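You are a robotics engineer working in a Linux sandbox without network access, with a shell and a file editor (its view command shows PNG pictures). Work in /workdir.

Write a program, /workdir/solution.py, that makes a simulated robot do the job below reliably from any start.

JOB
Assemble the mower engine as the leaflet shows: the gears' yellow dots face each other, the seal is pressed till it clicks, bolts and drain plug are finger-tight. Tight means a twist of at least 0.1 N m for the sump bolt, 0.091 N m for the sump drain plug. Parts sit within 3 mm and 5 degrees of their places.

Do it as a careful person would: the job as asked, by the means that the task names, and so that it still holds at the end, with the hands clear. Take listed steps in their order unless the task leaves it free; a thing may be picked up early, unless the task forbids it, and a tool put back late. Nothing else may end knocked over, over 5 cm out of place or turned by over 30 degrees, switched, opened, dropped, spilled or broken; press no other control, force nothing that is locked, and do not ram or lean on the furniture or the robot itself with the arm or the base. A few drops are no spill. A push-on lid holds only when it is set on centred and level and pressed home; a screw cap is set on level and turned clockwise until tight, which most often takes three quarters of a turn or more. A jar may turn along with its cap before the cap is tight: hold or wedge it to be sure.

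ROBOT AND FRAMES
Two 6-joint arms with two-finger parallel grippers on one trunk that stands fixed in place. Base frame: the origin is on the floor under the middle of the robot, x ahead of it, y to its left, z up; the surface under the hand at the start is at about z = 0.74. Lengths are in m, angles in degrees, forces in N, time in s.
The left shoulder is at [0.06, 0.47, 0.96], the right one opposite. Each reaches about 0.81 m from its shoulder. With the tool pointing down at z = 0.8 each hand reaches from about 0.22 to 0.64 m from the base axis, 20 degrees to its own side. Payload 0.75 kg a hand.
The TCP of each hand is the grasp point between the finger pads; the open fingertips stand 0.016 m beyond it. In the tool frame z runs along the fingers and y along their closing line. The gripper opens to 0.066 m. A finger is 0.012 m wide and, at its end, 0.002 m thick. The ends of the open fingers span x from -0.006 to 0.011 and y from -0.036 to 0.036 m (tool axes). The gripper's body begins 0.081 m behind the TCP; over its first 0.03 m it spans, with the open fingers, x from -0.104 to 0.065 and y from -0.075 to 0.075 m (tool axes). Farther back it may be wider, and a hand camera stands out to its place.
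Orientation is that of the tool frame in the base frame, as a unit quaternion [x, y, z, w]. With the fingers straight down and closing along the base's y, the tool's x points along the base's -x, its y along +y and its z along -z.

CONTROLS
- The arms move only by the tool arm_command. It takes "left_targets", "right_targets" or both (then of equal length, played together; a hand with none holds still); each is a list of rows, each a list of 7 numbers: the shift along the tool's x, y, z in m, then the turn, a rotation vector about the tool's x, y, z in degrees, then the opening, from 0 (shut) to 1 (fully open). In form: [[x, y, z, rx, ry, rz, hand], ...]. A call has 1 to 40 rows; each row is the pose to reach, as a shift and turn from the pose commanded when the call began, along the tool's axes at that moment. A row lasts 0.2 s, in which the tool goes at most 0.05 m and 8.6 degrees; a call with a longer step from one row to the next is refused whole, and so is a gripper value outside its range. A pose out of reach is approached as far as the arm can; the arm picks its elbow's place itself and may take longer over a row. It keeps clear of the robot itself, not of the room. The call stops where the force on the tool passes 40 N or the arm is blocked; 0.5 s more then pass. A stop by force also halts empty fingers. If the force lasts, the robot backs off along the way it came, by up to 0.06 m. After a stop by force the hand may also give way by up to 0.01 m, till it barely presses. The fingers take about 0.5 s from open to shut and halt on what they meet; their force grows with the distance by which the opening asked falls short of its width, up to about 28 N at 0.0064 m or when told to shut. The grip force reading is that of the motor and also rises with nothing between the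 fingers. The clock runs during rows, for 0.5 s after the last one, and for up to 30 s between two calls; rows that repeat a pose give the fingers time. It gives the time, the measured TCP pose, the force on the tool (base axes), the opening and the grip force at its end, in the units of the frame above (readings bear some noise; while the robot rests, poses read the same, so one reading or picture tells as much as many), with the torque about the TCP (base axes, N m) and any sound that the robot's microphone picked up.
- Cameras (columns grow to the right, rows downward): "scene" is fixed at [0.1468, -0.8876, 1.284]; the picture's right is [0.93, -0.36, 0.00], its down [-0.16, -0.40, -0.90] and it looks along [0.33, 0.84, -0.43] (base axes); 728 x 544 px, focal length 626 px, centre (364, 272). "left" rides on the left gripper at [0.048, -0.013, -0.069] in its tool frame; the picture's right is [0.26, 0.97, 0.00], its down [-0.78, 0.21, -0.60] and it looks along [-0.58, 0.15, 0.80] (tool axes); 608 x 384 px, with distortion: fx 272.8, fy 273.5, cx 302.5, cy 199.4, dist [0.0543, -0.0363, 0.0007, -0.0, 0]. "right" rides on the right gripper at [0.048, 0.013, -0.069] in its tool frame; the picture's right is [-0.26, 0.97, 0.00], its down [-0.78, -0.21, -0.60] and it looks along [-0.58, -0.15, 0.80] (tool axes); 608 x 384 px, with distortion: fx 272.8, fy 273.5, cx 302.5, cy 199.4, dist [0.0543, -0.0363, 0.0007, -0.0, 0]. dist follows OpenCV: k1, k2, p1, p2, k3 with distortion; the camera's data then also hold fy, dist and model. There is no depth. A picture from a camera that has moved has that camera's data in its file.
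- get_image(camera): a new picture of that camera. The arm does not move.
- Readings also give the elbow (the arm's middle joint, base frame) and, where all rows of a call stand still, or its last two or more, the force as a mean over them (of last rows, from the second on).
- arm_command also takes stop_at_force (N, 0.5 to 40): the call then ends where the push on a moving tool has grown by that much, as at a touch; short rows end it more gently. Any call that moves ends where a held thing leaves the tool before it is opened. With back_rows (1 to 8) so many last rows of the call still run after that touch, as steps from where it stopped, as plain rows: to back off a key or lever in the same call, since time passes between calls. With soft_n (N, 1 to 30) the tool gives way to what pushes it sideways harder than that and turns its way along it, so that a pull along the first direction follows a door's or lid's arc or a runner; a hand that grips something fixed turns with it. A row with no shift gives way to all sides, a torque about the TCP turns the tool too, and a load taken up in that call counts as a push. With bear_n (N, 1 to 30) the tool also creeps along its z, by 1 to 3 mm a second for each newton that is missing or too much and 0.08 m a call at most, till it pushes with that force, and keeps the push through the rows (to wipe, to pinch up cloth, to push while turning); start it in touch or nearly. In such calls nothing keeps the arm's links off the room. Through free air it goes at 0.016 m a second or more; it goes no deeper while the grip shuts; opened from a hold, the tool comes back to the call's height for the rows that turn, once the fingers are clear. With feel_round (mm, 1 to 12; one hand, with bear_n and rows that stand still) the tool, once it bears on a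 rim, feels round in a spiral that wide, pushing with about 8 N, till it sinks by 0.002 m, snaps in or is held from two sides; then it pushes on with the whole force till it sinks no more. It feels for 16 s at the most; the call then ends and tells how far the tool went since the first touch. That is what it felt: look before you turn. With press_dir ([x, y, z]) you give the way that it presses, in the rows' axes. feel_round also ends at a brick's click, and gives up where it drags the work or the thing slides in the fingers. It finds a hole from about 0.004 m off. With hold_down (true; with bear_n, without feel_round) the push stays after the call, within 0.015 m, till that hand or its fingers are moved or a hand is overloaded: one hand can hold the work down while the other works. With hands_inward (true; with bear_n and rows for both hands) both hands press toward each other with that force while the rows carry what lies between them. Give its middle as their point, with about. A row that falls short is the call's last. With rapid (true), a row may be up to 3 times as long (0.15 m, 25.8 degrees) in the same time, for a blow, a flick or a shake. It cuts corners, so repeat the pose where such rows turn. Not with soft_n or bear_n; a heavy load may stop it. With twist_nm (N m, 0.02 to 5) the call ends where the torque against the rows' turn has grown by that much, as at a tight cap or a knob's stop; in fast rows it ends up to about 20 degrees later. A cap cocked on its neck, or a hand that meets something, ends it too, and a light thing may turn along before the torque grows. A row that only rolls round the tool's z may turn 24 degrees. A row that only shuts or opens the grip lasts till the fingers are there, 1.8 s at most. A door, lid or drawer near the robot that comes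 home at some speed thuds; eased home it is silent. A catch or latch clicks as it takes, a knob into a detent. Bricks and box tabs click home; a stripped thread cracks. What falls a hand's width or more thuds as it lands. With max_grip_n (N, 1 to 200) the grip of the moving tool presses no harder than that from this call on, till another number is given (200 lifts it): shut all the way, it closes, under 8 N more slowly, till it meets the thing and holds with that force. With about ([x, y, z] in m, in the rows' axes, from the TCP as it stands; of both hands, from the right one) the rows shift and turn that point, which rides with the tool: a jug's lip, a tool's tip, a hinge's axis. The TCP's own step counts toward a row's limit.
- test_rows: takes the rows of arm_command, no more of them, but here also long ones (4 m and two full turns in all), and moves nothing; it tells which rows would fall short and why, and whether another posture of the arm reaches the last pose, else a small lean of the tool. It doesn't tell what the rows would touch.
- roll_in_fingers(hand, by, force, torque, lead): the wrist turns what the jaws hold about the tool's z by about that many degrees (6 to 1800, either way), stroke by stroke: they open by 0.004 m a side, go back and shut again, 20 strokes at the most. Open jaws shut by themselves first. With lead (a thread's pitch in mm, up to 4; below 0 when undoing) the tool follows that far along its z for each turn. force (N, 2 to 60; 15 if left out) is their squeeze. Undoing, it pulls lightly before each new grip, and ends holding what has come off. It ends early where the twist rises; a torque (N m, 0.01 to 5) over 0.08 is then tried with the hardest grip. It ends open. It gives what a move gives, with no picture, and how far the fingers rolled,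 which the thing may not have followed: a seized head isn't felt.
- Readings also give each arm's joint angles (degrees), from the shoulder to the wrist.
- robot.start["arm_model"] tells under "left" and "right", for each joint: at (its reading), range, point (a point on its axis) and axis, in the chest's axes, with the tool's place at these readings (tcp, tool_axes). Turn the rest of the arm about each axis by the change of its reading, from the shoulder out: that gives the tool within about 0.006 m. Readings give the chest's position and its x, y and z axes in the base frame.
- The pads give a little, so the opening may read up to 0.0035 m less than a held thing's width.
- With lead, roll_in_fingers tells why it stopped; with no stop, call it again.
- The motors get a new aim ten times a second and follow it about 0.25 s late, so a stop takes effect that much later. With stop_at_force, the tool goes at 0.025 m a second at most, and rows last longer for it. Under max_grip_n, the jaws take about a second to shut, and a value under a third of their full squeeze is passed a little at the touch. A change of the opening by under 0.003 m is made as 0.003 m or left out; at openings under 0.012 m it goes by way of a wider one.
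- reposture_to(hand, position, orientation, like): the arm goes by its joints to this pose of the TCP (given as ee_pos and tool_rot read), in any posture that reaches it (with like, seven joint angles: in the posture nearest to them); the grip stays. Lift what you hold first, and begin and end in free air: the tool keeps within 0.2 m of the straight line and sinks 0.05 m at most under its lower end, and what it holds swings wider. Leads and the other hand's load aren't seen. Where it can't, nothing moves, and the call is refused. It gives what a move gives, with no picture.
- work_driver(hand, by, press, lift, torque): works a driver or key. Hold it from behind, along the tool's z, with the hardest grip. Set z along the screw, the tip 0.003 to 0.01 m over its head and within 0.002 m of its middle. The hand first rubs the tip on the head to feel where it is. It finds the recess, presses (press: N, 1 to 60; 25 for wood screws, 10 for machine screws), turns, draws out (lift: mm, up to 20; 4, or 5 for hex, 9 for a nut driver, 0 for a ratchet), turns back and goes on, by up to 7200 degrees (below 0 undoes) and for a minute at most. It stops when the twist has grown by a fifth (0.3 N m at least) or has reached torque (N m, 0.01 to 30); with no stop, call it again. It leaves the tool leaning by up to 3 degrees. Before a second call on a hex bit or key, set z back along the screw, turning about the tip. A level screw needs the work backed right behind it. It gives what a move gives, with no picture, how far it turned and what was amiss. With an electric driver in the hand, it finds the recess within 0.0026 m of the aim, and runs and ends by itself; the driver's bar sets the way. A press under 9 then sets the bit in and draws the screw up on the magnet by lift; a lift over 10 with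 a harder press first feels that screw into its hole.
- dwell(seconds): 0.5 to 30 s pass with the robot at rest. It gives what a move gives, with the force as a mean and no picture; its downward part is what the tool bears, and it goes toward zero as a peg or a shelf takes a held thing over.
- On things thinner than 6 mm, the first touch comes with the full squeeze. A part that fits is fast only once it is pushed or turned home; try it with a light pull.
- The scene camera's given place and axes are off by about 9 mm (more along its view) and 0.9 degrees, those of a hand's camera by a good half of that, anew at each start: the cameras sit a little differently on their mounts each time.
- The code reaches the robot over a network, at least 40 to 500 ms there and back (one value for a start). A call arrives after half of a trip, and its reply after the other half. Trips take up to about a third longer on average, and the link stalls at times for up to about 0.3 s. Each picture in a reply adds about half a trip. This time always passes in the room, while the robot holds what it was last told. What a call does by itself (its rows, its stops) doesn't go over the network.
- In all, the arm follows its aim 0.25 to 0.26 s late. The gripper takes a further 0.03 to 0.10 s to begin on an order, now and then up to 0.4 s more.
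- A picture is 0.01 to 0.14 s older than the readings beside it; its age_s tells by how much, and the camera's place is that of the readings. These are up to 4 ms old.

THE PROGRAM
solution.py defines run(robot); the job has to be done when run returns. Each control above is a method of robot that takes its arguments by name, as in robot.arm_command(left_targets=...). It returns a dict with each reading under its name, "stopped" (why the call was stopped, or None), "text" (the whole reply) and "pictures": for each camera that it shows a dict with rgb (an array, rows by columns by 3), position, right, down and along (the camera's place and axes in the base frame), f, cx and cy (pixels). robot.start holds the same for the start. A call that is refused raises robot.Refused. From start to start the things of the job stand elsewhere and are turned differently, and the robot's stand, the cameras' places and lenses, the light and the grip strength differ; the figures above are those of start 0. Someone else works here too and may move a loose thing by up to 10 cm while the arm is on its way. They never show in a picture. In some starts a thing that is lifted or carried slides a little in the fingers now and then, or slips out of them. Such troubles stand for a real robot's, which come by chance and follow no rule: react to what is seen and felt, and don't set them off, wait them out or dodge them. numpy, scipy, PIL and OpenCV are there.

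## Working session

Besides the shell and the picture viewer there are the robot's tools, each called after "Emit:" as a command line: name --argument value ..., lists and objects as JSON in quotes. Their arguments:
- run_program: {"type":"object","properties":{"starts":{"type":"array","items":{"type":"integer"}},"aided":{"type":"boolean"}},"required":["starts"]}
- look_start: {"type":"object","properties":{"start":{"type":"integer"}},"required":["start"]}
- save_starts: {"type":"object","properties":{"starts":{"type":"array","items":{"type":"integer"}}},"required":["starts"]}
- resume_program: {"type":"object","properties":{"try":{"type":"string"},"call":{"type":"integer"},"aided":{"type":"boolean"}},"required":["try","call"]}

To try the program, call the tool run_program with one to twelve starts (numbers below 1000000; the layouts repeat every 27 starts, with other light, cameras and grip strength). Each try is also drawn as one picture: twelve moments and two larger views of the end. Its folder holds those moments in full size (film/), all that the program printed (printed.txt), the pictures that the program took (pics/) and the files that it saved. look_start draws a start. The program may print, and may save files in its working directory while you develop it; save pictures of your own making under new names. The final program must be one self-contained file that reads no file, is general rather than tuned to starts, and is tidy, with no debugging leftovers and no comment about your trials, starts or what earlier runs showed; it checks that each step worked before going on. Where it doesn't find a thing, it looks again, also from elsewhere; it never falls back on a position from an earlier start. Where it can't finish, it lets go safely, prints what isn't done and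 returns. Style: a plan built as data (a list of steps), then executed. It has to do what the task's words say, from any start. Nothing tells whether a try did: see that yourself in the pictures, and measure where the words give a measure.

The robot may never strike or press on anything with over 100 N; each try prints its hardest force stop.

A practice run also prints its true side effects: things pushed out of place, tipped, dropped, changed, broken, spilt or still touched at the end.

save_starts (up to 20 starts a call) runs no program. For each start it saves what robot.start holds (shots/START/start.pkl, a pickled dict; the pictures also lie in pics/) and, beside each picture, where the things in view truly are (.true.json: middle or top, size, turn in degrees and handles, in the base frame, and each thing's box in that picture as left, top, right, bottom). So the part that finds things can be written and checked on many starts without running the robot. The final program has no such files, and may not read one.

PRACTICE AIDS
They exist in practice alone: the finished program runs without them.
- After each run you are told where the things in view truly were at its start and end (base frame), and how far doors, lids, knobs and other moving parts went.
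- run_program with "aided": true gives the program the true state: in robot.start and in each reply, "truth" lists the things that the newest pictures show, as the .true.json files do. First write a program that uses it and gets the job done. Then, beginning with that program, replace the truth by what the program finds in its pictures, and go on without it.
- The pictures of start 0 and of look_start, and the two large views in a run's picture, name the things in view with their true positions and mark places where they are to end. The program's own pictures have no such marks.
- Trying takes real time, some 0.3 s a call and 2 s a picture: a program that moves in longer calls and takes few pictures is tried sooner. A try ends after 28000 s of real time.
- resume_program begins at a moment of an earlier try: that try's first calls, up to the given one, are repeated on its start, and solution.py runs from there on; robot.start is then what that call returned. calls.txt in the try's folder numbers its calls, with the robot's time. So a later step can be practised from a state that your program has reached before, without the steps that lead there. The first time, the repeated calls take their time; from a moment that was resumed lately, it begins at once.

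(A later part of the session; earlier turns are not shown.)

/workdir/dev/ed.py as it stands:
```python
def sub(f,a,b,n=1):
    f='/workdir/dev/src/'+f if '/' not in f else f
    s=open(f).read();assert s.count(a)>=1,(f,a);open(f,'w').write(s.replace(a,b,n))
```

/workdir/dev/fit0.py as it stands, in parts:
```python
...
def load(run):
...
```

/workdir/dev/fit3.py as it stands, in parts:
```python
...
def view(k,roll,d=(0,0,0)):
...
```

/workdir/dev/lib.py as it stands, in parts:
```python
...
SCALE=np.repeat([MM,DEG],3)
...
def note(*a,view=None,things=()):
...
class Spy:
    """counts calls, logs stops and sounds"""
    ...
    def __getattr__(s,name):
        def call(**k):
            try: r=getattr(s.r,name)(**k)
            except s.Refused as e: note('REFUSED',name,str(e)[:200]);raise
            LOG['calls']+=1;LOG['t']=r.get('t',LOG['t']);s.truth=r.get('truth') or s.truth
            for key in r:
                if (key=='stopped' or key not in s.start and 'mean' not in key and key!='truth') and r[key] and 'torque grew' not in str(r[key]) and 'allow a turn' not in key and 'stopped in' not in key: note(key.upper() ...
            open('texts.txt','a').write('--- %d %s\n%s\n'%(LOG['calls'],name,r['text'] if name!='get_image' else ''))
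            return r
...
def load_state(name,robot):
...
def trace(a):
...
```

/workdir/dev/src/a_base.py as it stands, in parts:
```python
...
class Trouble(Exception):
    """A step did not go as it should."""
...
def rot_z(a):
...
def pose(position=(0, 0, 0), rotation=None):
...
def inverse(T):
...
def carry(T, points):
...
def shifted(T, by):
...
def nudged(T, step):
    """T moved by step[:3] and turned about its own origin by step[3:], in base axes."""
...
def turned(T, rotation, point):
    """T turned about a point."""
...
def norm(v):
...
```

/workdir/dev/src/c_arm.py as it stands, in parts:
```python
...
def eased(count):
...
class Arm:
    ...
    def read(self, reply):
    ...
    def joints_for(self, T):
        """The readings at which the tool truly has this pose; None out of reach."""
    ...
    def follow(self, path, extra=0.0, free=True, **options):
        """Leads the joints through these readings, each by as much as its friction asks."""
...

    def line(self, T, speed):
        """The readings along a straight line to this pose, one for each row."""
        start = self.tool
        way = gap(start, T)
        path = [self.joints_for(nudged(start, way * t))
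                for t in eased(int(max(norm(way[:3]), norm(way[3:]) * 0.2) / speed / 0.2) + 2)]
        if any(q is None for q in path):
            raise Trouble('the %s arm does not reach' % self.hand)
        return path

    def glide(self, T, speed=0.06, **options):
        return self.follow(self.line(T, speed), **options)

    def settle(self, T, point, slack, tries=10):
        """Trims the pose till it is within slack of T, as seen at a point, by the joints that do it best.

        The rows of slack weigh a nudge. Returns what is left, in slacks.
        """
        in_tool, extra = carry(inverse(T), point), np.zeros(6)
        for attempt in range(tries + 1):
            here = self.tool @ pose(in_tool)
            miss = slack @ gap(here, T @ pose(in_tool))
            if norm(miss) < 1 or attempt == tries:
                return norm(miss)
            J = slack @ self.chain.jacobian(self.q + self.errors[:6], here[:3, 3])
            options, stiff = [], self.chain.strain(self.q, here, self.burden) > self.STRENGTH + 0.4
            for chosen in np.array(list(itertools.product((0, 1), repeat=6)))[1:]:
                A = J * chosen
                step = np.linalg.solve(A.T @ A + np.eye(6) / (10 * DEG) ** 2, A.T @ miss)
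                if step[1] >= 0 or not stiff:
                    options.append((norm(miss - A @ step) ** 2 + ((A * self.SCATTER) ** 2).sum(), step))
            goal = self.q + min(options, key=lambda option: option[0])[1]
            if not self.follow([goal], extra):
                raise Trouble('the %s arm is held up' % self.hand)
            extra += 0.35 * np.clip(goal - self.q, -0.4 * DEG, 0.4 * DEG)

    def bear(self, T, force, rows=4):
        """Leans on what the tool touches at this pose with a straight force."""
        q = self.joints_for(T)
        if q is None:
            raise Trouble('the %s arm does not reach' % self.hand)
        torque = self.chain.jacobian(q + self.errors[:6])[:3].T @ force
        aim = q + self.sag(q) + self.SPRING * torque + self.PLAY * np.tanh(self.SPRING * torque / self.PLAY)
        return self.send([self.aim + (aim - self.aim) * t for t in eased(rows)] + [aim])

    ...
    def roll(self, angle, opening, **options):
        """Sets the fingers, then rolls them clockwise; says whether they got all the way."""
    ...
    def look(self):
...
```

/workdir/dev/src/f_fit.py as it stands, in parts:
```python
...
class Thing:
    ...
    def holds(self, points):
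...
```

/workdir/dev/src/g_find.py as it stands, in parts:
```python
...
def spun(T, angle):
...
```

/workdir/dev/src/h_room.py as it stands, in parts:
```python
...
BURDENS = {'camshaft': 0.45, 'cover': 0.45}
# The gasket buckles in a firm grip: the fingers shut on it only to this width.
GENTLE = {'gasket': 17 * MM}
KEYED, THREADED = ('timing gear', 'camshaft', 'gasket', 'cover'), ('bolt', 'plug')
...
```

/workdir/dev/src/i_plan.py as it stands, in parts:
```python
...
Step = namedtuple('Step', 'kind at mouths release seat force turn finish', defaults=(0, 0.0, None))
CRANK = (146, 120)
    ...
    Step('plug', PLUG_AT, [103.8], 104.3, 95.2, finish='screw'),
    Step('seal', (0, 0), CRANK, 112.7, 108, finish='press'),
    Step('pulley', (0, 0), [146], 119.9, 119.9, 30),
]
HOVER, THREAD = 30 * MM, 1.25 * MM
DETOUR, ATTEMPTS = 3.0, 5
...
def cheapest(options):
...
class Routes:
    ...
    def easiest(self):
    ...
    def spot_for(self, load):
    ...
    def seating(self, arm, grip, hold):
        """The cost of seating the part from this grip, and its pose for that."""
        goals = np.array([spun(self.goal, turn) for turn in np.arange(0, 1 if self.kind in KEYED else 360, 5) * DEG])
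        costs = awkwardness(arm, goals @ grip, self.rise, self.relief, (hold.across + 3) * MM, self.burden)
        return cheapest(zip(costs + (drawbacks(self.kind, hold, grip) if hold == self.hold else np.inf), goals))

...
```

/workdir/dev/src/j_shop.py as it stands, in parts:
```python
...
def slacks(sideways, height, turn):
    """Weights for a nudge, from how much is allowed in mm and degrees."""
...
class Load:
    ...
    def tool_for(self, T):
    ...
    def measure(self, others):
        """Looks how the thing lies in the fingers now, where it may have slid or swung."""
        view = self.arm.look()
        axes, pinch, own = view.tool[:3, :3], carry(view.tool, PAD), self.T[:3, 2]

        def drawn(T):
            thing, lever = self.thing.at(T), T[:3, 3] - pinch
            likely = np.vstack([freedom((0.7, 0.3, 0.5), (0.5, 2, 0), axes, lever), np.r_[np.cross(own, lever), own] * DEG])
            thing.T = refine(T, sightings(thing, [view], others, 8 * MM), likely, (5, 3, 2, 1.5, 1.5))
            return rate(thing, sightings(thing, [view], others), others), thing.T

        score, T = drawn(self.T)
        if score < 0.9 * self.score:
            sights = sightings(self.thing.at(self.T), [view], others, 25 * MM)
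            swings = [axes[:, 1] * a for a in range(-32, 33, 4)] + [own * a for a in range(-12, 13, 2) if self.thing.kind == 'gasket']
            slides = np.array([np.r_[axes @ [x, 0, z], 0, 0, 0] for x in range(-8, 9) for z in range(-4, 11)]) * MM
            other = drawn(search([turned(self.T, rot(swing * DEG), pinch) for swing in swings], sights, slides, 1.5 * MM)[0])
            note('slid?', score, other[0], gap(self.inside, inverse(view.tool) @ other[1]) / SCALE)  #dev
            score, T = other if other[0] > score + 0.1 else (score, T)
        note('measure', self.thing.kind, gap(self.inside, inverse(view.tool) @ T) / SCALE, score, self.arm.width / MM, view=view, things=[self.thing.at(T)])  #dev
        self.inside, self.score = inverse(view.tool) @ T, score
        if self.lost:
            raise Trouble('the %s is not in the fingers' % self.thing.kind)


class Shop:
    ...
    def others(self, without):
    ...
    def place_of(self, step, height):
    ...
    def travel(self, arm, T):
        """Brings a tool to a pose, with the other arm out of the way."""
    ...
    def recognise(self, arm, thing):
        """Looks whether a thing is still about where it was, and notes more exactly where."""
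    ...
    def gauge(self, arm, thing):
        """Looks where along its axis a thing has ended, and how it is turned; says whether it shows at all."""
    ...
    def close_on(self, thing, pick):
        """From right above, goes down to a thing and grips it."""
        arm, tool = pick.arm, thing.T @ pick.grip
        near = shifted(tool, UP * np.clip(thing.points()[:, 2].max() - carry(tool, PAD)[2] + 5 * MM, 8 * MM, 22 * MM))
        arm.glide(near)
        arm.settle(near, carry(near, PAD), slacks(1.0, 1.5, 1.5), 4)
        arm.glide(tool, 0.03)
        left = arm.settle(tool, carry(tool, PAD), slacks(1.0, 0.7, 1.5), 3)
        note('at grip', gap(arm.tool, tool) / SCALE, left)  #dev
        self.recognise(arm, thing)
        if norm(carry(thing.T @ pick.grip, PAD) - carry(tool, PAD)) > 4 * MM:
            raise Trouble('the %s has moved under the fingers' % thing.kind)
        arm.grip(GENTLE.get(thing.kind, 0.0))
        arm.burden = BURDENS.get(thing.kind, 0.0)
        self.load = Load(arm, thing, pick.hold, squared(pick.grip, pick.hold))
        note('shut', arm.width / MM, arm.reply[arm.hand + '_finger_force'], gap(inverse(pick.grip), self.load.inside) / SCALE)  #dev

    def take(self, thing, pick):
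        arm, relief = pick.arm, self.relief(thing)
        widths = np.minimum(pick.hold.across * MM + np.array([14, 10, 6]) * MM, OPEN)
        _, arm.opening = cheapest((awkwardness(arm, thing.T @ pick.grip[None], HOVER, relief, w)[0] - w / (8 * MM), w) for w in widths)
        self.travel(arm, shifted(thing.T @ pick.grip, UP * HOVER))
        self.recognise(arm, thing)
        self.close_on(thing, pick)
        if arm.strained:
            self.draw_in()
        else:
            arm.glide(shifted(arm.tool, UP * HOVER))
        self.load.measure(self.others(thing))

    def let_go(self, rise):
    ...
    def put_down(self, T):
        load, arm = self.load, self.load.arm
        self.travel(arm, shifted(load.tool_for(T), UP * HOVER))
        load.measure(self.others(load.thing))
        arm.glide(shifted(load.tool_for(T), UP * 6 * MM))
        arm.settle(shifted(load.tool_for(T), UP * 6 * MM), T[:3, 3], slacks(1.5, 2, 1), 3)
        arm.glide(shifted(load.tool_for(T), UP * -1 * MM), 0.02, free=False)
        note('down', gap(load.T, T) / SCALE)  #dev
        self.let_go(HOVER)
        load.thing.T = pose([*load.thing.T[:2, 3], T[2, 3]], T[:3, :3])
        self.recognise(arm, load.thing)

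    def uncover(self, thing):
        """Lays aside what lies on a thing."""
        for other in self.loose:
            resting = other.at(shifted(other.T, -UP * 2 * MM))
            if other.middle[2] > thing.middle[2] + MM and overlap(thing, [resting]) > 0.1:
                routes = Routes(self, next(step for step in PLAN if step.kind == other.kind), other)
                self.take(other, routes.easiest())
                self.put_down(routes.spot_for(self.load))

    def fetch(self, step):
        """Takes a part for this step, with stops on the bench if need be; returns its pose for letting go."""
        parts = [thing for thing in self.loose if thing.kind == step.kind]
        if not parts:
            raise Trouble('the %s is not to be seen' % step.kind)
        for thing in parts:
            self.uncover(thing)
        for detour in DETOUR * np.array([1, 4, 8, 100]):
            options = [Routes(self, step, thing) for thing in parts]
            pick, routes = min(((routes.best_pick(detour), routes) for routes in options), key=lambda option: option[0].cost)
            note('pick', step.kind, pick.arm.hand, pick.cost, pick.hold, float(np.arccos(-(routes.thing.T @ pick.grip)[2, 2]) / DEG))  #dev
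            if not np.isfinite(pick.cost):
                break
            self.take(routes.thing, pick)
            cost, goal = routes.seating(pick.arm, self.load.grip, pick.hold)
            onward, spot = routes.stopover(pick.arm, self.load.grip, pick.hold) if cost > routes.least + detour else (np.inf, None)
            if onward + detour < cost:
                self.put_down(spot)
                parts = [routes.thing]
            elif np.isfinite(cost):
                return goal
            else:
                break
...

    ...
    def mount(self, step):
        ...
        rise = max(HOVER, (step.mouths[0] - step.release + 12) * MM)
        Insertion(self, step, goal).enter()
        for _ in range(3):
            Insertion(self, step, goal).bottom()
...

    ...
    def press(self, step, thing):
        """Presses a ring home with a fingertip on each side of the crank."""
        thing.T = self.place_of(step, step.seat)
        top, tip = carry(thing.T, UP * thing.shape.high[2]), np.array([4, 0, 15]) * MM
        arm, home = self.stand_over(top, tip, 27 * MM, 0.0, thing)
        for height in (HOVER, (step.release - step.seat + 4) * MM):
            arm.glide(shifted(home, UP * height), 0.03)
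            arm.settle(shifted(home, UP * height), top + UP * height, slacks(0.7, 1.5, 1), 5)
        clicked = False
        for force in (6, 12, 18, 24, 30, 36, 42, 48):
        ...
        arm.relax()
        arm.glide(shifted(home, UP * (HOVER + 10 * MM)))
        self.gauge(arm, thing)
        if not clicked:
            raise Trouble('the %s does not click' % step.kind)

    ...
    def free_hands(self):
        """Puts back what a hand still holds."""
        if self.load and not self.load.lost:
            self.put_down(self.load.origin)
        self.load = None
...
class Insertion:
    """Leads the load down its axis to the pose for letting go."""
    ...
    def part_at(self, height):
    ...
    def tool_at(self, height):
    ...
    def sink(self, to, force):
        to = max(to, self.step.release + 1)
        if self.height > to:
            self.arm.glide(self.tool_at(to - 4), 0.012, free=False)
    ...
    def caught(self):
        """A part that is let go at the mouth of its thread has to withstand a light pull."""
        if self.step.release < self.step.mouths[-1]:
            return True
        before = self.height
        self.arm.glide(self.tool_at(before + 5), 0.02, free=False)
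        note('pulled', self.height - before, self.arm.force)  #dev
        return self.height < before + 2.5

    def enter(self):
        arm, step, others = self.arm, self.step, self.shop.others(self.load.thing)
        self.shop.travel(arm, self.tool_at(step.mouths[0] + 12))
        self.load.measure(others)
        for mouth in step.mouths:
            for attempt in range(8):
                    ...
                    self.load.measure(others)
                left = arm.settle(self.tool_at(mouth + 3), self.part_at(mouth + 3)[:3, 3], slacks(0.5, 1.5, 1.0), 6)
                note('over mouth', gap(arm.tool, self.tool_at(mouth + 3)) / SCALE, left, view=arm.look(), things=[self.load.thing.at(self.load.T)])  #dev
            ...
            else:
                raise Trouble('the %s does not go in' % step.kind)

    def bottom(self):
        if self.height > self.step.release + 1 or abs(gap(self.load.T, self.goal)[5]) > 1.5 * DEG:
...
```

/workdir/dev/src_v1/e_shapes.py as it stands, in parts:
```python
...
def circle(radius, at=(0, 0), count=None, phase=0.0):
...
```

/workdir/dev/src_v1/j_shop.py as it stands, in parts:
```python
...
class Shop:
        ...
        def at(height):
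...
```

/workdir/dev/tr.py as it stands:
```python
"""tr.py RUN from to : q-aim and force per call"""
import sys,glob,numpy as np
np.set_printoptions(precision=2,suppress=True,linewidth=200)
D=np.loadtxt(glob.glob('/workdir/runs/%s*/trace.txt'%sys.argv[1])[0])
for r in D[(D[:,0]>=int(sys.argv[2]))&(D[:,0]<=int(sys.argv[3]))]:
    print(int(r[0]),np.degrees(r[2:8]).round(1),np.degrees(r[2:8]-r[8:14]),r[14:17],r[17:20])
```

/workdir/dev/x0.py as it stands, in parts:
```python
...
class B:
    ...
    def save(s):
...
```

```bash
cd /workdir; python - <<'E'
import json,glob
t=json.load(open(glob.glob('shots/4/pics/*scene.true.json')[0]))
for e in (t if isinstance(t,list) else t['things']):
    if 'plug' in e['name'] or 'seal' in e['name'] or 'cover' in e['name']: print(e)
E
cat dev/sol.sh; cat dev/src/a_base.py | sed -n 1,206p
```

```text
{'name': 'sump cover', 'centre': [0.558, 0.199, 0.76], 'size': [0.177, 0.149, 0.041], 'yaw': -98.0, 'tilt': 0, 'foot_top_z': [0.74, 0.781], 'box': [41, 318, 208, 432]}
{'name': 'oil seal', 'centre': [0.302, -0.233, 0.744], 'size': [0.035, 0.035, 0.008], 'yaw': 6.0, 'tilt': 0, 'foot_top_z': [0.74, 0.748], 'box': [416, 235, 440, 250]}
{'name': 'sump drain plug', 'centre': [0.54, -0.153, 0.75], 'size': [0.021, 0.021, 0.02], 'yaw': -6.0, 'tilt': 0, 'foot_top_z': [0.74, 0.76]}
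#!/bin/bash
# sol.sh 'python body of run'
cat > /workdir/solution.py <<X
import sys; sys.path.insert(0,'/workdir/dev')
import os; os.environ['OMP_NUM_THREADS']=os.environ['OPENBLAS_NUM_THREADS']='1'
from lib import *
def run(robot):
    $1
X
"""Assembles the bottom end of a mower engine as its leaflet shows.

The robot first calibrates both arms on the grain of the bench and maps the parts by fitting
edge models to its hand cameras' pictures. Then it works through PLAN. Each part is looked at
again before it is taken, measured in the fingers, set in and checked on its seat.

Lengths are in metres and angles in radians, but for the shapes, which are drawn in millimetres.
Poses are 4 x 4 matrices in the robot's base frame.
"""
import copy
import functools
import itertools
from collections import Counter, namedtuple

import cv2
import numpy as np
from scipy.spatial.transform import Rotation

MM = 1e-3
DEG = np.pi / 180
BENCH = 0.74
UP = np.array([0.0, 0.0, 1.0])


class Trouble(Exception):
    """A step did not go as it should."""


# ---------------------------------------------------------------------------- geometry

def rot_x(a):
    c, s = np.cos(a), np.sin(a)
    return np.array([[1, 0, 0], [0, c, -s], [0, s, c]])


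def rot_y(a):
    c, s = np.cos(a), np.sin(a)
    return np.array([[c, 0, s], [0, 1, 0], [-s, 0, c]])


def rot_z(a):
    c, s = np.cos(a), np.sin(a)
    return np.array([[c, -s, 0], [s, c, 0], [0, 0, 1]])


def rot(vector):
    return cv2.Rodrigues(np.asarray(vector, float))[0]


def rotvec(matrix):
    return Rotation.from_matrix(matrix).as_rotvec()


def pose(position=(0, 0, 0), rotation=None):
    T = np.eye(4)
    T[:3, 3] = position
    if rotation is not None:
        T[:3, :3] = rotation
    return T


def inverse(T):
    return pose(-T[:3, :3].T @ T[:3, 3], T[:3, :3].T)


def carry(T, points):
    return np.asarray(points) @ T[:3, :3].T + T[:3, 3]


def shifted(T, by):
    return pose(T[:3, 3] + by, T[:3, :3])


def nudged(T, step):
    """T moved by step[:3] and turned about its own origin by step[3:], in base axes."""
    return pose(T[:3, 3] + step[:3], rot(step[3:]) @ T[:3, :3])


def turned(T, rotation, point):
    """T turned about a point."""
    return pose(point + rotation @ (T[:3, 3] - point), rotation @ T[:3, :3])


def gap(A, B):
    """The nudge that takes A to B."""
    return np.r_[B[:3, 3] - A[:3, 3], rotvec(B[:3, :3] @ A[:3, :3].T)]


def norm(v):
    return np.linalg.norm(v, axis=-1)


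def unit(v):
    return v / np.maximum(norm(v), 1e-12)[..., None]


def wrap(a, period=2 * np.pi):
    return (a + period / 2) % period - period / 2


def bearing(v):
    return np.arctan2(v[1], v[0])


def level(a):
    return np.array([np.cos(a), np.sin(a), 0.0])


def lean(T):
    return np.arccos(np.clip(T[2, 2], -1, 1))


def righting(axis, to=UP):
    """The smallest rotation that takes axis to another direction."""
    normal = np.cross(axis, to)
    return rot(unit(normal) * np.arctan2(norm(normal), axis @ to))


def tool_axes(heading, pitch=0.0):
    """Fingers down, the camera facing along heading, the tips swung that way by pitch."""
    return rot_z(heading) @ rot_y(-pitch) @ np.diag([-1.0, 1.0, -1.0])


# ---------------------------------------------------------------------------- kinematics

class Chain:
    """The six joints of one arm: waist, shoulder, elbow, forearm roll, wrist, tool roll."""

    UPPER, BEND, FORE, HAND = np.hypot(0.3, 0.06), np.arctan2(0.06, 0.3), 0.3, 0.1997
    FLANGE = np.array([[0.0, 0, 1], [0, 1, 0], [-1, 0, 0]])
    LOW = np.array([-170, -95, 22, -150, 9, -168]) * DEG
    HIGH = np.array([170, 70, 165, 150, 120, 168]) * DEG

    def __init__(self, side, shoulder):
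        self.side, self.shoulder = side, shoulder

    def links(self, q, longer=(0.0, 0.0)):
        """The tool's pose, and each joint's axis and a point on it."""
        s = self.side
        waist = rot_z(s * q[0])
        elbow = self.shoulder + (waist @ rot_y(q[1] + self.BEND))[:, 2] * (self.UPPER + longer[0])
        fore = waist @ rot_y(q[1] + q[2] - np.pi / 2)
        wrist = elbow + fore[:, 0] * (self.FORE + longer[1])
        rolled = fore @ rot_x(s * q[3])
        hand = rolled @ rot_y(q[4]) @ rot_x(s * q[5])
        axes = np.array([s * UP, waist[:, 1], waist[:, 1], s * fore[:, 0], rolled[:, 1], s * hand[:, 0]])
        points = np.array([self.shoulder, self.shoulder, elbow, wrist, wrist, wrist])
        return pose(wrist + hand[:, 0] * self.HAND, hand @ self.FLANGE), axes, points

    def forward(self, q):
        return self.links(q)[0]

    def jacobian(self, q, point=None):
        T, axes, points = self.links(q)
        return np.vstack([np.cross(axes, (T[:3, 3] if point is None else point) - points).T, axes.T])

    def weight(self, q, burden=0.0):
        """The torque on each joint of the arm's own weight, and of so many kilograms in its fingers."""
        T, axes, points = self.links(q)
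        torque = np.zeros(6)
        for mass, centre, joints in ((0.8, (points[1] + points[2]) / 2, 2), (0.6, (points[2] + points[3]) / 2, 3),
                                     (0.7, carry(T, [-0.01, 0, -0.12]), 6), (burden, carry(T, [0, 0, 0.01]), 6)):
            arm = centre - points
            torque[:joints] += (9.81 * mass * (axes[:, 1] * arm[:, 0] - axes[:, 0] * arm[:, 1]))[:joints]
        return torque

    def strain(self, q, T, burden):
        """The weight's torque on the shoulder, for stacks of joint angles with their poses."""
        elbow = self.UPPER * np.sin(q[..., 1] + self.BEND)
        wrist = elbow + self.FORE * np.sin(q[..., 1] + q[..., 2])
        offset = T[..., :2, 3] - self.shoulder[:2]
        tool = offset[..., 0] * np.cos(q[..., 0]) + offset[..., 1] * np.sin(self.side * q[..., 0])
        return 9.81 * (0.7 * elbow + 0.72 * wrist + (0.28 + burden) * tool)

    def backward(self, T):
        """The joint angles for a pose or a stack of poses, elbow up; not numbers out of reach."""
        w = T[..., :3, 3] - T[..., :3, 2] * self.HAND - self.shoulder
        d = np.where((norm(w) > 0.1) & (norm(w) < self.UPPER + self.FORE), norm(w), np.nan)
        heading = np.arctan2(w[..., 1], w[..., 0])
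        at_shoulder = np.arccos((self.UPPER ** 2 + d * d - self.FORE ** 2) / (2 * self.UPPER * d))
        at_elbow = np.arccos((self.UPPER ** 2 + self.FORE ** 2 - d * d) / (2 * self.UPPER * self.FORE))
        shoulder = np.arctan2(norm(w[..., :2]), w[..., 2]) - at_shoulder - self.BEND
        elbow = np.pi - at_elbow + self.BEND
        c, s, dip = np.cos(heading), np.sin(heading), shoulder + elbow - np.pi / 2
        fore = np.stack([c * np.cos(dip), s * np.cos(dip), -np.sin(dip), -s, c, 0 * c,
                         c * np.sin(dip), s * np.sin(dip), np.cos(dip)], -1).reshape(*d.shape, 3, 3)
        M = fore @ T[..., :3, :3] @ self.FLANGE.T
        return np.stack([self.side * heading, shoulder, elbow, self.side * np.arctan2(M[..., 1, 0], -M[..., 2, 0]),
                         np.arccos(np.clip(M[..., 0, 0], -1, 1)), self.side * np.arctan2(M[..., 0, 1], M[..., 0, 2])], -1)

    def leeway(self, q):
        """How far the joint nearest to the end of its range is from it."""
        return np.nan_to_num(np.minimum(q - self.LOW, self.HIGH - q).min(-1), nan=-1.0)

    def from_reply(self, reply, hand):
        """Joint angles that fit all of a reply's rounded readings best."""
        q = np.array(reply[hand + '_joint angles'])[[0, 1, 3, 4, 5, 6]] * DEG
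        read = pose(reply[hand + '_ee_pos'], Rotation.from_quat(reply[hand + '_tool_rot']).as_matrix())
        T, _, points = self.links(q)
        at_elbow = self.jacobian(q, points[2])[:3] * [1, 1, 0, 0, 0, 0]
        scale = np.repeat([1e4, 8e2], 3)
        A = np.vstack([self.jacobian(q) * scale[:, None], at_elbow * 1e4, np.eye(6) * 1.6e3])
        b = np.r_[gap(T, read) * scale, (reply[hand + '_elbow'] - points[2]) * 1e4, np.zeros(6)]
        return q + np.linalg.lstsq(A, b, rcond=None)[0]
```

```bash
cd /workdir/dev; cat plot.py | head -30; cat > t_step.py <<'E'
from lib import *
import glob
rows=[]
for f in glob.glob('/workdir/runs/0[23]*/trace.txt'):
    D=np.loadtxt(f,ndmin=2)
    if D.shape[1]<20: continue
    for a,b in zip(D,D[1:]):
        if a[1]!=b[1] or b[0]-a[0]>2: continue
        d=np.degrees(b[8:14]-a[8:14])
        if abs(d).max()<3 and abs(d).max()>0.01 and abs(b[16])<5.5 and abs(a[16])<5.5 and (len(b)<21 or b[20]==0):
            rows.append(np.r_[np.degrees(a[2:8]),np.degrees(a[8:14]),np.degrees(b[2:8]),np.degrees(b[8:14]),int(f.split('/')[3][:3])])
R=np.array(rows);print(len(R));np.save('/tmp/steps.npy',R)
im=np.full((800,1200,3),255,np.uint8)
for j in range(6):
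    ox,oy=200+400*(j%3),200+400*(j//3);k=130 if j!=1 else 70
    cv2.line(im,(ox-195,oy),(ox+195,oy),(0,0,0));cv2.line(im,(ox,oy-195),(ox,oy+195),(0,0,0));cv2.line(im,(ox-195,oy+195),(ox+195,oy-195),(200,200,200))
    for t in(-1,1): cv2.line(im,(ox+t*k,oy-4),(ox+t*k,oy+4),(0,0,0));cv2.line(im,(ox-4,oy+t*k),(ox+4,oy+t*k),(0,0,0))
    x=R[:,18+j]-R[:,j];y=R[:,12+j]-R[:,j]
    for a,b,e in zip(x,y,R[:,2]):
        if abs(a*k)<195 and abs(b*k)<195: cv2.circle(im,(int(ox+a*k),int(oy-b*k)),1,(0,0,255) if e<70 else (255,0,0),-1)
cv2.imwrite('/workdir/v/a.png',im)
E
OMP_NUM_THREADS=1 python t_step.py
```

```text
import numpy as np,cv2
COL=[(200,0,0),(0,140,0),(0,0,220),(0,140,200),(200,0,200),(90,90,90),(200,160,0),(0,0,0)]
def plot(series,title='',w=460,h=300,x=None,ylim=None):
    im=np.full((h,w,3),255,np.uint8)
    xs=[np.arange(len(s)) if x is None else np.array(x) for s in series]
    lo,hi=ylim or (min(np.min(s) for s in series),max(np.max(s) for s in series)); x0,x1=min(a.min() for a in xs),max(a.max() for a in xs)
    for s,a,c in zip(series,xs,COL):
        p=np.c_[10+(a-x0)/(x1-x0+1e-9)*(w-20),h-10-(np.array(s)-lo)/(hi-lo+1e-9)*(h-35)].astype(np.int32)
        cv2.polylines(im,[p],False,c,1,cv2.LINE_AA)
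        for u in p: cv2.circle(im,tuple(map(int,u)),2,c,-1)
    cv2.putText(im,'%s y %.2f..%.2f x %.2f..%.2f'%(title,lo,hi,x0,x1),(5,14),0,.42,(0,0,0),1,cv2.LINE_AA); cv2.rectangle(im,(0,0),(w-1,h-1),(0,0,0))
    return im
def sheet(ims,cols,name):
    ims=list(ims)+[np.full_like(ims[0],255)]*(-len(ims)%cols)
    cv2.imwrite(name,np.vstack([np.hstack(ims[i:i+cols]) for i in range(0,len(ims),cols)])[...,::-1])
431
```

View /workdir/v/a.png

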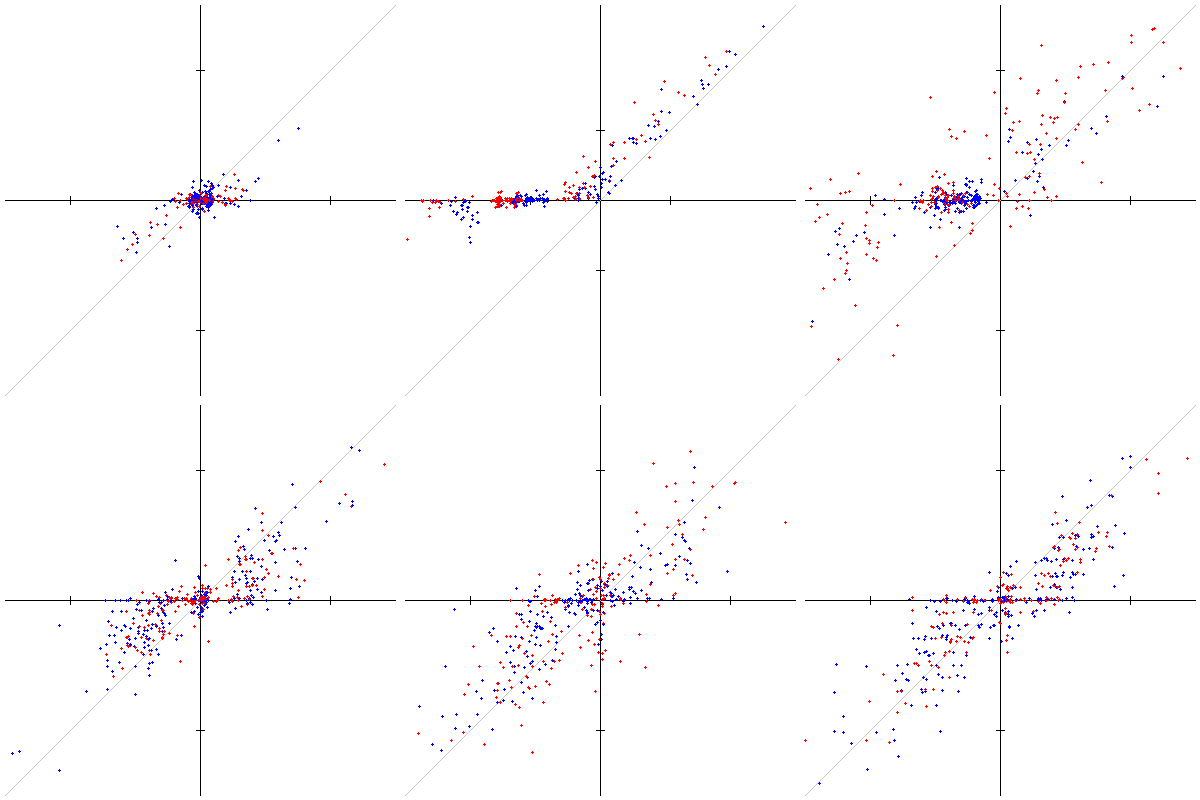

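```bash
cd /workdir/dev; python - <<'E'
from ed import sub
sub('c_arm.py','''    def settle(self, T, point, slack, tries=10):
        """Trims the pose till it is within slack of T, as seen at a point, by the joints that do it best.

        The rows of slack weigh a nudge. Returns what is left, in slacks.
        """
        in_tool, extra = carry(inverse(T), point), np.zeros(6)
        for attempt in range(tries + 1):
            here = self.tool @ pose(in_tool)
            miss = slack @ gap(here, T @ pose(in_tool))
            if norm(miss) < 1 or attempt == tries:
                return norm(miss)
''','''    def settle(self, T, point, slack, patience):
        """Trims the pose till it is within slack of T, as seen at a point, by the joints that do it best.

        The rows of slack weigh a nudge. As the joints come to rest by chance, the slack grows with the tries.
        """
        in_tool, extra = carry(inverse(T), point), np.zeros(6)
        for attempt in range(4 * patience):
            here = self.tool @ pose(in_tool)
            miss = slack @ gap(here, T @ pose(in_tool))
            if norm(miss) < 1 + (attempt / patience) ** 2:
                return norm(miss)
''')
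sub('c_arm.py','''                raise Trouble('the %s arm is held up' % self.hand)
            extra += 0.35 * np.clip(goal - self.q, -0.4 * DEG, 0.4 * DEG)
''','''                break
            extra = 0.8 * extra + 0.35 * np.clip(goal - self.q, -0.4 * DEG, 0.4 * DEG)
        raise Trouble('the %s arm is held up' % self.hand)
''')
sub('j_shop.py',"slacks(1.0, 1.5, 1.5), 4)","slacks(1.0, 1.5, 1.5), 5)")
sub('j_shop.py',"slacks(1.0, 0.7, 1.5), 3)","slacks(1.0, 0.7, 1.5), 6)")
sub('j_shop.py',"slacks(0.5, 1.5, 1.0), 6)","slacks(0.5, 1.5, 1.0), 10)")
E
cat > x_plug.py <<'E'
from lib import *
def go(robot):
    S=load_state('/workdir/runs/035_start4/s14.pkl',Spy(robot));step=PLAN[14]
    goal=S.fetch(step);I=Insertion(S,step,goal);arm=I.arm;L=S.load;others=S.others(L.thing);m=step.mouths[0]
    S.travel(arm,I.tool_at(m+12));L.measure(others)
    def pulled(tag):
        h=I.height;arm.glide(shifted(arm.tool,UP*5*MM),0.02,free=False);note(tag,'pulled',I.height-h,arm.force);return I.height<h+2.5 and arm.force[2]<-6
    for k in range(10):
        arm.glide(I.tool_at(m+4),0.03);L.measure(others)
        arm.settle(I.tool_at(m+4),I.part_at(m+4)[:3,3],slacks(.5,1.5,1),10)
        arm.glide(I.tool_at(m-2),0.012,free=False)
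        note('touch',k,I.height-m,gap(arm.tool,I.tool_at(I.height))/SCALE,arm.force,view=arm.look(),things=[L.thing.at(L.T)])
        got=pulled('plain')
        if not got:
            arm.glide(I.tool_at(m-2),0.012,free=False)
            note('touch',k,I.height-m,gap(arm.tool,I.tool_at(I.height))/SCALE,arm.force)
            T=I.tool_at(m-2)
            arm.follow([arm.joints_for(turned(T,rot_z(-a*DEG),I.part_at(m)[:3,3])) for a in range(5,46,5)],free=False)
            note('turned',I.height-m,arm.force,arm.reply['right_wrist_torque'])
            got=pulled('turn')
        if got:
            T=arm.tool;c=I.part_at(m)[:3,3]
            arm.follow([arm.joints_for(turned(shifted(T,UP*2*MM),rot_z(a*DEG),c)) for a in range(5,101,5)],free=False)
            if pulled('undone'): note('stuck');break
    S.load and S.let_go(HOVER)
E
./sol.sh "import x_plug; x_plug.go(robot)"
```

```text
(no output)
```

Emit:
resume_program --try "035_start4" --call 798 --aided true

```text
start 4: the program crashed; ended at 1536 s after 194 calls; force stops 1, the hardest at 40 N; side effects: en gasket broken; picture: runs/037_start4/film.png
truly, at the start (base frame, m): timing gear middle [0.26, -0.108, 0.747], turned 165.0 degrees; camshaft middle [0.522, -0.57, 0.778], turned 16.0 degrees; governor gear middle [0.314, -0.467, 0.749], turned 124.0 degrees; governor sleeve middle [0.291, -0.554, 0.749], turned 112.0 degrees; thrust washer middle [0.389, -0.548, 0.741], turned 93.0 degrees; ball bearing middle [0.345, -0.343, 0.746], turned -87.0 degrees; dowel pin middle [0.264, -0.176, 0.75], turned 145.0 degrees; dowel pin middle [0.262, -0.252, 0.75], turned 12.0 degrees; sump gasket middle [0.339, 0.195, 0.755], turned -99.0 degrees; sump cover middle [0.558, 0.199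, 0.76], turned -98.0 degrees; drive pulley middle [0.38, -0.256, 0.751], turned 173.0 degrees; oil seal middle [0.302, -0.233, 0.744], turned 6.0 degrees; sump drain plug middle [0.54, -0.153, 0.75], turned -6.0 degrees; sump bolt middle [0.46, 0.04, 0.746], turned 87.0 degrees; sump bolt middle [0.415, -0.332, 0.746], turned 117.0 degrees; sump bolt middle [0.594, -0.446, 0.747], turned -59.0 degrees
truly, at the end (base frame, m): governor gear middle [0.359, -0.112, 0.812], turned -159.0 degrees; sump gasket middle [0.396, -0.085, 0.813], turned -90.0 degrees; sump cover middle [0.397, -0.086, 0.834], turned -90.0 degrees; oil seal middle [0.302, -0.233, 0.744], turned 6.0 degrees; sump drain plug middle [0.362, -0.077, 0.849], turned -39.0 degrees; sump bolt middle [0.339, -0.145, 0.825], turned 44.0 degrees; sump bolt middle [0.349, -0.028, 0.825], turned 155.0 degrees; sump bolt middle [0.457, -0.157, 0.825], turned 161.0 degrees; sump bolt middle [0.447, -0.037, 0.825], turned 103.0 degrees; gasket rest middle [0.339, 0.19, 0.747], turned -99.0 degrees; bolt rack middle [0.477, -0.375, 0.756], turned -90.0 degrees; engine leaflet middle [0.69, -0.145, 0.873], turned -93.0 degrees; washer rest middle [0.385, -0.485, 0.746], turned -90.0 degrees
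Traceback (most recent call last):
  File "solution.py", line 5, in run
    import x_plug; x_plug.go(robot)
                   ~~~~~~~~~^^^^^^^
  File "/workdir/dev/x_plug.py", line 9, in go
    arm.glide(I.tool_at(m+4),0.03);L.measure(others)
                                   ~~~~~~~~~^^^^^^^^
  File "/workdir/dev/src/j_shop.py", line 64, in measure
    raise Trouble('the %s is not in the fingers' % self.thing.kind)
lib.Trouble: the plug is not in the fingers
```

```bash
cd /workdir/dev; cut -c1-150 ../runs/037_start4/log.txt | sed 's/^ *//' | grep -v measure | head -70
```

```text
798     0 pick plug right 0.83 H(11.2,0,0) 0.00
800  1252 recognise plug [0.1 -0.0 0.0 0.0 0.0 -1.2] 1.34 #1
809  1260 at grip [-1.0 -0.4 0.3 -0.0 0.5 0.0] 1.33
810  1260 recognise plug [0.2 -0.2 -0.1 0.0 0.0 0.4] 1.24 #2
811  1262 shut 14.80 32.80 [1.0 0.0 0.8 0.0 0.5 6.0]
821  1272 touch 0 0.56 [0.3 -0.0 0.0 -0.2 0.1 -0.0] [-1.1 -1.8 10.3] #6
822  1274 plain pulled 2.80 [0.6 0.9 -3.3]
823  1275 touch 0 0.60 [0.2 -0.6 0.0 -0.2 0.0 -0.2] [-0.5 -0.1 10.5]
824  1278 turned 0.22 [-2.9 -5.3 8.7] [0.05, 0.05, 0.05]
825  1279 turn pulled 0.34 [2.9 3.3 -15.2]
827  1285 undone pulled 4.44 [1.5 0.3 -2.7]
836  1298 STOPPED stopped in row 3 (right hand): the force on the tool passed its limit at 40 N (the readings are from after the stop); the commanded
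836  1298 STOPS SO FAR 1, the hardest at 40 N
837  1298 touch 1 1.18 [0.5 -0.0 0.0 -0.3 -0.0 -0.4] [0.3 -0.5 -0.8] #8
838  1300 STOPS SO FAR 1, the hardest at 40 N
838  1300 plain pulled 2.35 [0.2 0.5 -3.0]
839  1301 STOPS SO FAR 1, the hardest at 40 N
839  1301 touch 1 0.78 [0.5 -0.9 0.0 -0.2 -0.1 0.3] [-5.0 -5.1 10.8]
840  1303 STOPS SO FAR 1, the hardest at 40 N
840  1303 turned 0.67 [-4.1 -7.1 9.0] [0.04, -0.04, 0.05]
841  1305 STOPS SO FAR 1, the hardest at 40 N
841  1305 turn pulled 0.35 [2.0 1.2 -14.0]
842  1309 STOPS SO FAR 1, the hardest at 40 N
843  1310 STOPS SO FAR 1, the hardest at 40 N
843  1310 undone pulled 2.89 [0.3 1.1 -3.8]
844  1318 STOPS SO FAR 1, the hardest at 40 N
846  1319 STOPS SO FAR 1, the hardest at 40 N
847  1319 STOPS SO FAR 1, the hardest at 40 N
848  1320 STOPS SO FAR 1, the hardest at 40 N
849  1321 STOPS SO FAR 1, the hardest at 40 N
850  1322 STOPS SO FAR 1, the hardest at 40 N
851  1323 STOPS SO FAR 1, the hardest at 40 N
852  1323 STOPS SO FAR 1, the hardest at 40 N
853  1324 STOPS SO FAR 1, the hardest at 40 N
854  1325 STOPS SO FAR 1, the hardest at 40 N
855  1326 STOPS SO FAR 1, the hardest at 40 N
856  1327 STOPS SO FAR 1, the hardest at 40 N
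857  1327 STOPS SO FAR 1, the hardest at 40 N
858  1328 STOPS SO FAR 1, the hardest at 40 N
859  1329 STOPS SO FAR 1, the hardest at 40 N
860  1329 touch 2 1.14 [0.4 -0.3 0.0 -0.3 -0.0 -0.1] [-4.5 -5.2 8.0] #10
861  1331 STOPS SO FAR 1, the hardest at 40 N
861  1331 plain pulled 0.18 [0.6 2.1 -14.6]
862  1335 STOPS SO FAR 1, the hardest at 40 N
863  1337 STOPS SO FAR 1, the hardest at 40 N
863  1337 undone pulled 3.07 [0.2 0.8 -3.8]
864  1345 STOPS SO FAR 1, the hardest at 40 N
865  1350 STOPS SO FAR 1, the hardest at 40 N
867  1351 STOPS SO FAR 1, the hardest at 40 N
868  1351 STOPS SO FAR 1, the hardest at 40 N
869  1352 STOPS SO FAR 1, the hardest at 40 N
870  1353 STOPS SO FAR 1, the hardest at 40 N
871  1354 STOPS SO FAR 1, the hardest at 40 N
872  1355 STOPS SO FAR 1, the hardest at 40 N
873  1355 STOPS SO FAR 1, the hardest at 40 N
874  1356 STOPS SO FAR 1, the hardest at 40 N
875  1357 STOPS SO FAR 1, the hardest at 40 N
876  1358 STOPS SO FAR 1, the hardest at 40 N
877  1359 STOPS SO FAR 1, the hardest at 40 N
878  1359 STOPS SO FAR 1, the hardest at 40 N
879  1360 STOPS SO FAR 1, the hardest at 40 N
880  1361 STOPS SO FAR 1, the hardest at 40 N
881  1362 STOPS SO FAR 1, the hardest at 40 N
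882  1363 STOPS SO FAR 1, the hardest at 40 N
883  1363 touch 3 1.87 [0.4 -0.8 0.0 -0.3 -0.0 0.1] [-6.1 -7.2 7.8] #12
884  1364 STOPS SO FAR 1, the hardest at 40 N
884  1364 plain pulled 0.42 [-0.4 -0.9 -18.6]
885  1369 STOPS SO FAR 1, the hardest at 40 N
886  1370 STOPS SO FAR 1, the hardest at 40 N
886  1370 undone pulled 3.48 [0.1 0.8 -3.2]
```

```bash
cd /workdir/dev
python - <<'E'
from ed import sub
s=open('lib.py').read().replace("and 'stopped in' not in key:","and 'stopped in' not in key and 'so far' not in key:");open('lib.py','w').write(s)
sub('h_room.py','''# The gasket buckles in a firm grip: the fingers shut on it only to this width.
GENTLE = {'gasket': 17 * MM}''','''# A firm grip buckles the gasket and squashes the seal: the fingers shut on them only to this width.
GENTLE = {'gasket': 17 * MM, 'seal': 34 * MM}''')
sub('i_plan.py',"Step('seal', (0, 0), CRANK, 112.7, 108, finish='press')","Step('seal', (0, 0), [146], 122, 108, finish='press')")
sub('i_plan.py',"HOVER, THREAD = 30 * MM, 1.25 * MM","HOVER, THREAD, FIRST_TURN = 30 * MM, 1.25 * MM, 40 * DEG")
sub('i_plan.py','''        return cheapest(zip(costs + (drawbacks''','''        if self.kind == 'plug':
            costs = np.max([np.roll(costs, turn) for turn in range(round(FIRST_TURN / (5 * DEG)) + 1)], axis=0)
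        return cheapest(zip(costs + (drawbacks''')
sub('j_shop.py','''        self.inside, self.score = inverse(view.tool) @ T, score
        if self.lost:
''','''        self.inside, self.score = inverse(view.tool) @ T if score > 0.5 else self.inside, score

    def check(self, others):
        self.measure(others)
        if self.lost:
''')
sub('j_shop.py','''        self.load.measure(self.others(thing))
''','''        self.load.check(self.others(thing))
''')
sub('j_shop.py','''        load.thing.T = pose([*load.thing.T[:2, 3], T[2, 3]], T[:3, :3])
        self.recognise(arm, load.thing)
''','''        load.thing.T = pose([*load.thing.T[:2, 3], T[2, 3]], T[:3, :3])
''')
sub('j_shop.py','''                self.take(other, routes.easiest())
                self.put_down(routes.spot_for(self.load))
''','''                pick = routes.easiest()
                self.take(other, pick)
                self.put_down(routes.spot_for(self.load))
                self.recognise(pick.arm, other)
''')
sub('j_shop.py','''                self.put_down(spot)
''','''                self.put_down(spot)
                self.recognise(pick.arm, routes.thing)
''')
sub('j_shop.py','''        """Puts back what a hand still holds."""
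        if self.load and not self.load.lost:
''','''        """Puts back what a hand may still hold."""
        if self.load and self.load.arm.width > 2 * MM:
''')
sub('j_shop.py','''        Insertion(self, step, goal).enter()
''','''        goal = Insertion(self, step, goal).enter()
''')
sub('j_shop.py','''        """A part that is let go at the mouth of its thread has to withstand a light pull."""
        if self.step.release < self.step.mouths[-1]:
            return True
        before = self.height
        self.arm.glide(self.tool_at(before + 5), 0.02, free=False)
        note('pulled', self.height - before, self.arm.force)  #dev
        return self.height < before + 2.5
''','''        """The plug has nothing to guide it, so it gets its first turn here; then it has to withstand a light pull."""
        if self.step.kind != 'plug':
            return True
        arm, part = self.arm, self.part_at(self.height - 2.5)
        parts = [spun(part, -FIRST_TURN * t) for t in eased(10)]
        arm.follow(arm.readings([self.load.tool_for(T) for T in parts]), free=False)
        before = self.height
        arm.glide(shifted(arm.tool, UP * 6 * MM), 0.02, free=False)
        note('pulled', self.height - before, self.arm.force)  #dev
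        if self.height < before + 2:
            self.goal = spun(self.goal, -FIRST_TURN)
            return True
        arm.glide(shifted(arm.tool, UP * 6 * MM))
        return False
''')
sub('j_shop.py','''        self.load.measure(others)
        for mouth''','''        self.load.check(others)
        for mouth''')
sub('j_shop.py','''                    self.load.measure(others)
''','''                    self.load.check(others)
''')
sub('j_shop.py','''                raise Trouble('the %s does not go in' % step.kind)
''','''                raise Trouble('the %s does not go in' % step.kind)
        return self.goal
''')
sub('j_shop.py','''    def enter(self):
''','''    def enter(self):
        """Gets the part past each mouth on its way, with tries round about; returns the pose for letting go."""
''')
sub('j_shop.py','''        to = max(to, self.step.release + 1)
''','''        to = max(to, self.step.release + 1 + (self.step.kind == 'plug'))
''')
sub('c_arm.py','''    def line(self, T, speed):
        """The readings along a straight line to this pose, one for each row."""
        start = self.tool
        way = gap(start, T)
        path = [self.joints_for(nudged(start, way * t))
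                for t in eased(int(max(norm(way[:3]), norm(way[3:]) * 0.2) / speed / 0.2) + 2)]
        if any(q is None for q in path):
            raise Trouble('the %s arm does not reach' % self.hand)
        return path

    def glide(self, T, speed=0.06, **options):
        return self.follow(self.line(T, speed), **options)
''','''    def readings(self, poses):
        path = [self.joints_for(T) for T in poses]
        if any(q is None for q in path):
            raise Trouble('the %s arm does not reach' % self.hand)
        return path

    def glide(self, T, speed=0.06, free=True):
        """Goes in a straight line to this pose."""
        start = self.tool
        way = gap(start, T)
        rows = int(max(norm(way[:3]), norm(way[3:]) * 0.2) / speed / 0.2) + 2
        return self.follow(self.readings([nudged(start, way * t) for t in eased(rows)]), free=free)
''')
sub('c_arm.py','''        q = self.joints_for(T)
        if q is None:
            raise Trouble('the %s arm does not reach' % self.hand)
        torque''','''        q, = self.readings([T])
        torque''')
sub('j_shop.py','''        for height in (HOVER, (step.release - step.seat + 4) * MM):
            arm.glide(shifted(home, UP * height), 0.03)
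            arm.settle(shifted(home, UP * height), top + UP * height, slacks(0.7, 1.5, 1), 5)
''','''        proud = thing.T[2, 3] - seat[2, 3] if self.gauge(arm, thing) else (step.release - step.seat) * MM
        for height in (HOVER + 5 * MM, proud + 4 * MM):
            arm.glide(shifted(home, UP * height), 0.03)
            arm.settle(shifted(home, UP * height), top + UP * height, slacks(0.7, 1.5, 1), 8)
        arm.glide(shifted(home, UP * 2 * MM), 0.012, free=False)
''')
sub('j_shop.py','''        thing.T = self.place_of(step, step.seat)
        top, tip''','''        thing.T = seat = self.place_of(step, step.seat)
        top, tip''')
sub('j_shop.py','''        arm.glide(shifted(home, UP * (HOVER + 10 * MM)))
''','''        arm.glide(shifted(home, UP * (HOVER + 10 * MM)))
        thing.T = seat
''')
E
grep -n "\.line(\|\.swing(" src/[cdj]*.py; ./sol.sh "drive(robot,'035_start4/s14',range(14,17))"
```

```text
(no output)
```

Emit:
resume_program --try "035_start4" --call 798 --aided true

```text
start 4: the program ran to its end; ended at 1585 s after 228 calls; force stops 16, the hardest at 52 N; side effects: en gasket broken; picture: runs/038_start4/film.png
truly, at the start (base frame, m): timing gear middle [0.26, -0.108, 0.747], turned 165.0 degrees; camshaft middle [0.522, -0.57, 0.778], turned 16.0 degrees; governor gear middle [0.314, -0.467, 0.749], turned 124.0 degrees; governor sleeve middle [0.291, -0.554, 0.749], turned 112.0 degrees; thrust washer middle [0.389, -0.548, 0.741], turned 93.0 degrees; ball bearing middle [0.345, -0.343, 0.746], turned -87.0 degrees; dowel pin middle [0.264, -0.176, 0.75], turned 145.0 degrees; dowel pin middle [0.262, -0.252, 0.75], turned 12.0 degrees; sump gasket middle [0.339, 0.195, 0.755], turned -99.0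 degrees; sump cover middle [0.558, 0.199, 0.76], turned -98.0 degrees; drive pulley middle [0.38, -0.256, 0.751], turned 173.0 degrees; oil seal middle [0.302, -0.233, 0.744], turned 6.0 degrees; sump drain plug middle [0.54, -0.153, 0.75], turned -6.0 degrees; sump bolt middle [0.46, 0.04, 0.746], turned 87.0 degrees; sump bolt middle [0.415, -0.332, 0.746], turned 117.0 degrees; sump bolt middle [0.594, -0.446, 0.747], turned -59.0 degrees
truly, at the end (base frame, m): sump gasket middle [0.397, -0.085, 0.813], turned -90.0 degrees; sump cover middle [0.397, -0.085, 0.834], turned -90.0 degrees; oil seal middle [0.395, -0.065, 0.853], turned 3.0 degrees; sump drain plug middle [0.349, -0.085, 0.846], turned 73.0 degrees; sump bolt middle [0.339, -0.145, 0.825], turned 44.0 degrees; sump bolt middle [0.348, -0.028, 0.825], turned 155.0 degrees; sump bolt middle [0.457, -0.157, 0.825], turned 160.0 degrees; sump bolt middle [0.447, -0.037, 0.825], turned 103.0 degrees; gasket rest middle [0.339, 0.19, 0.747], turned -99.0 degrees; engine leaflet middle [0.69, -0.145, 0.873], turned -93.0 degrees; bolt rack middle [0.477, -0.375, 0.756], turned -90.0 degrees
Trouble: the seal does not click.
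Trouble: the seal does not click.
Trouble: the seal does not click.
Trouble: the seal does not click.
Trouble: the seal does not click.
failed 15 seal the seal could not be fitted
```

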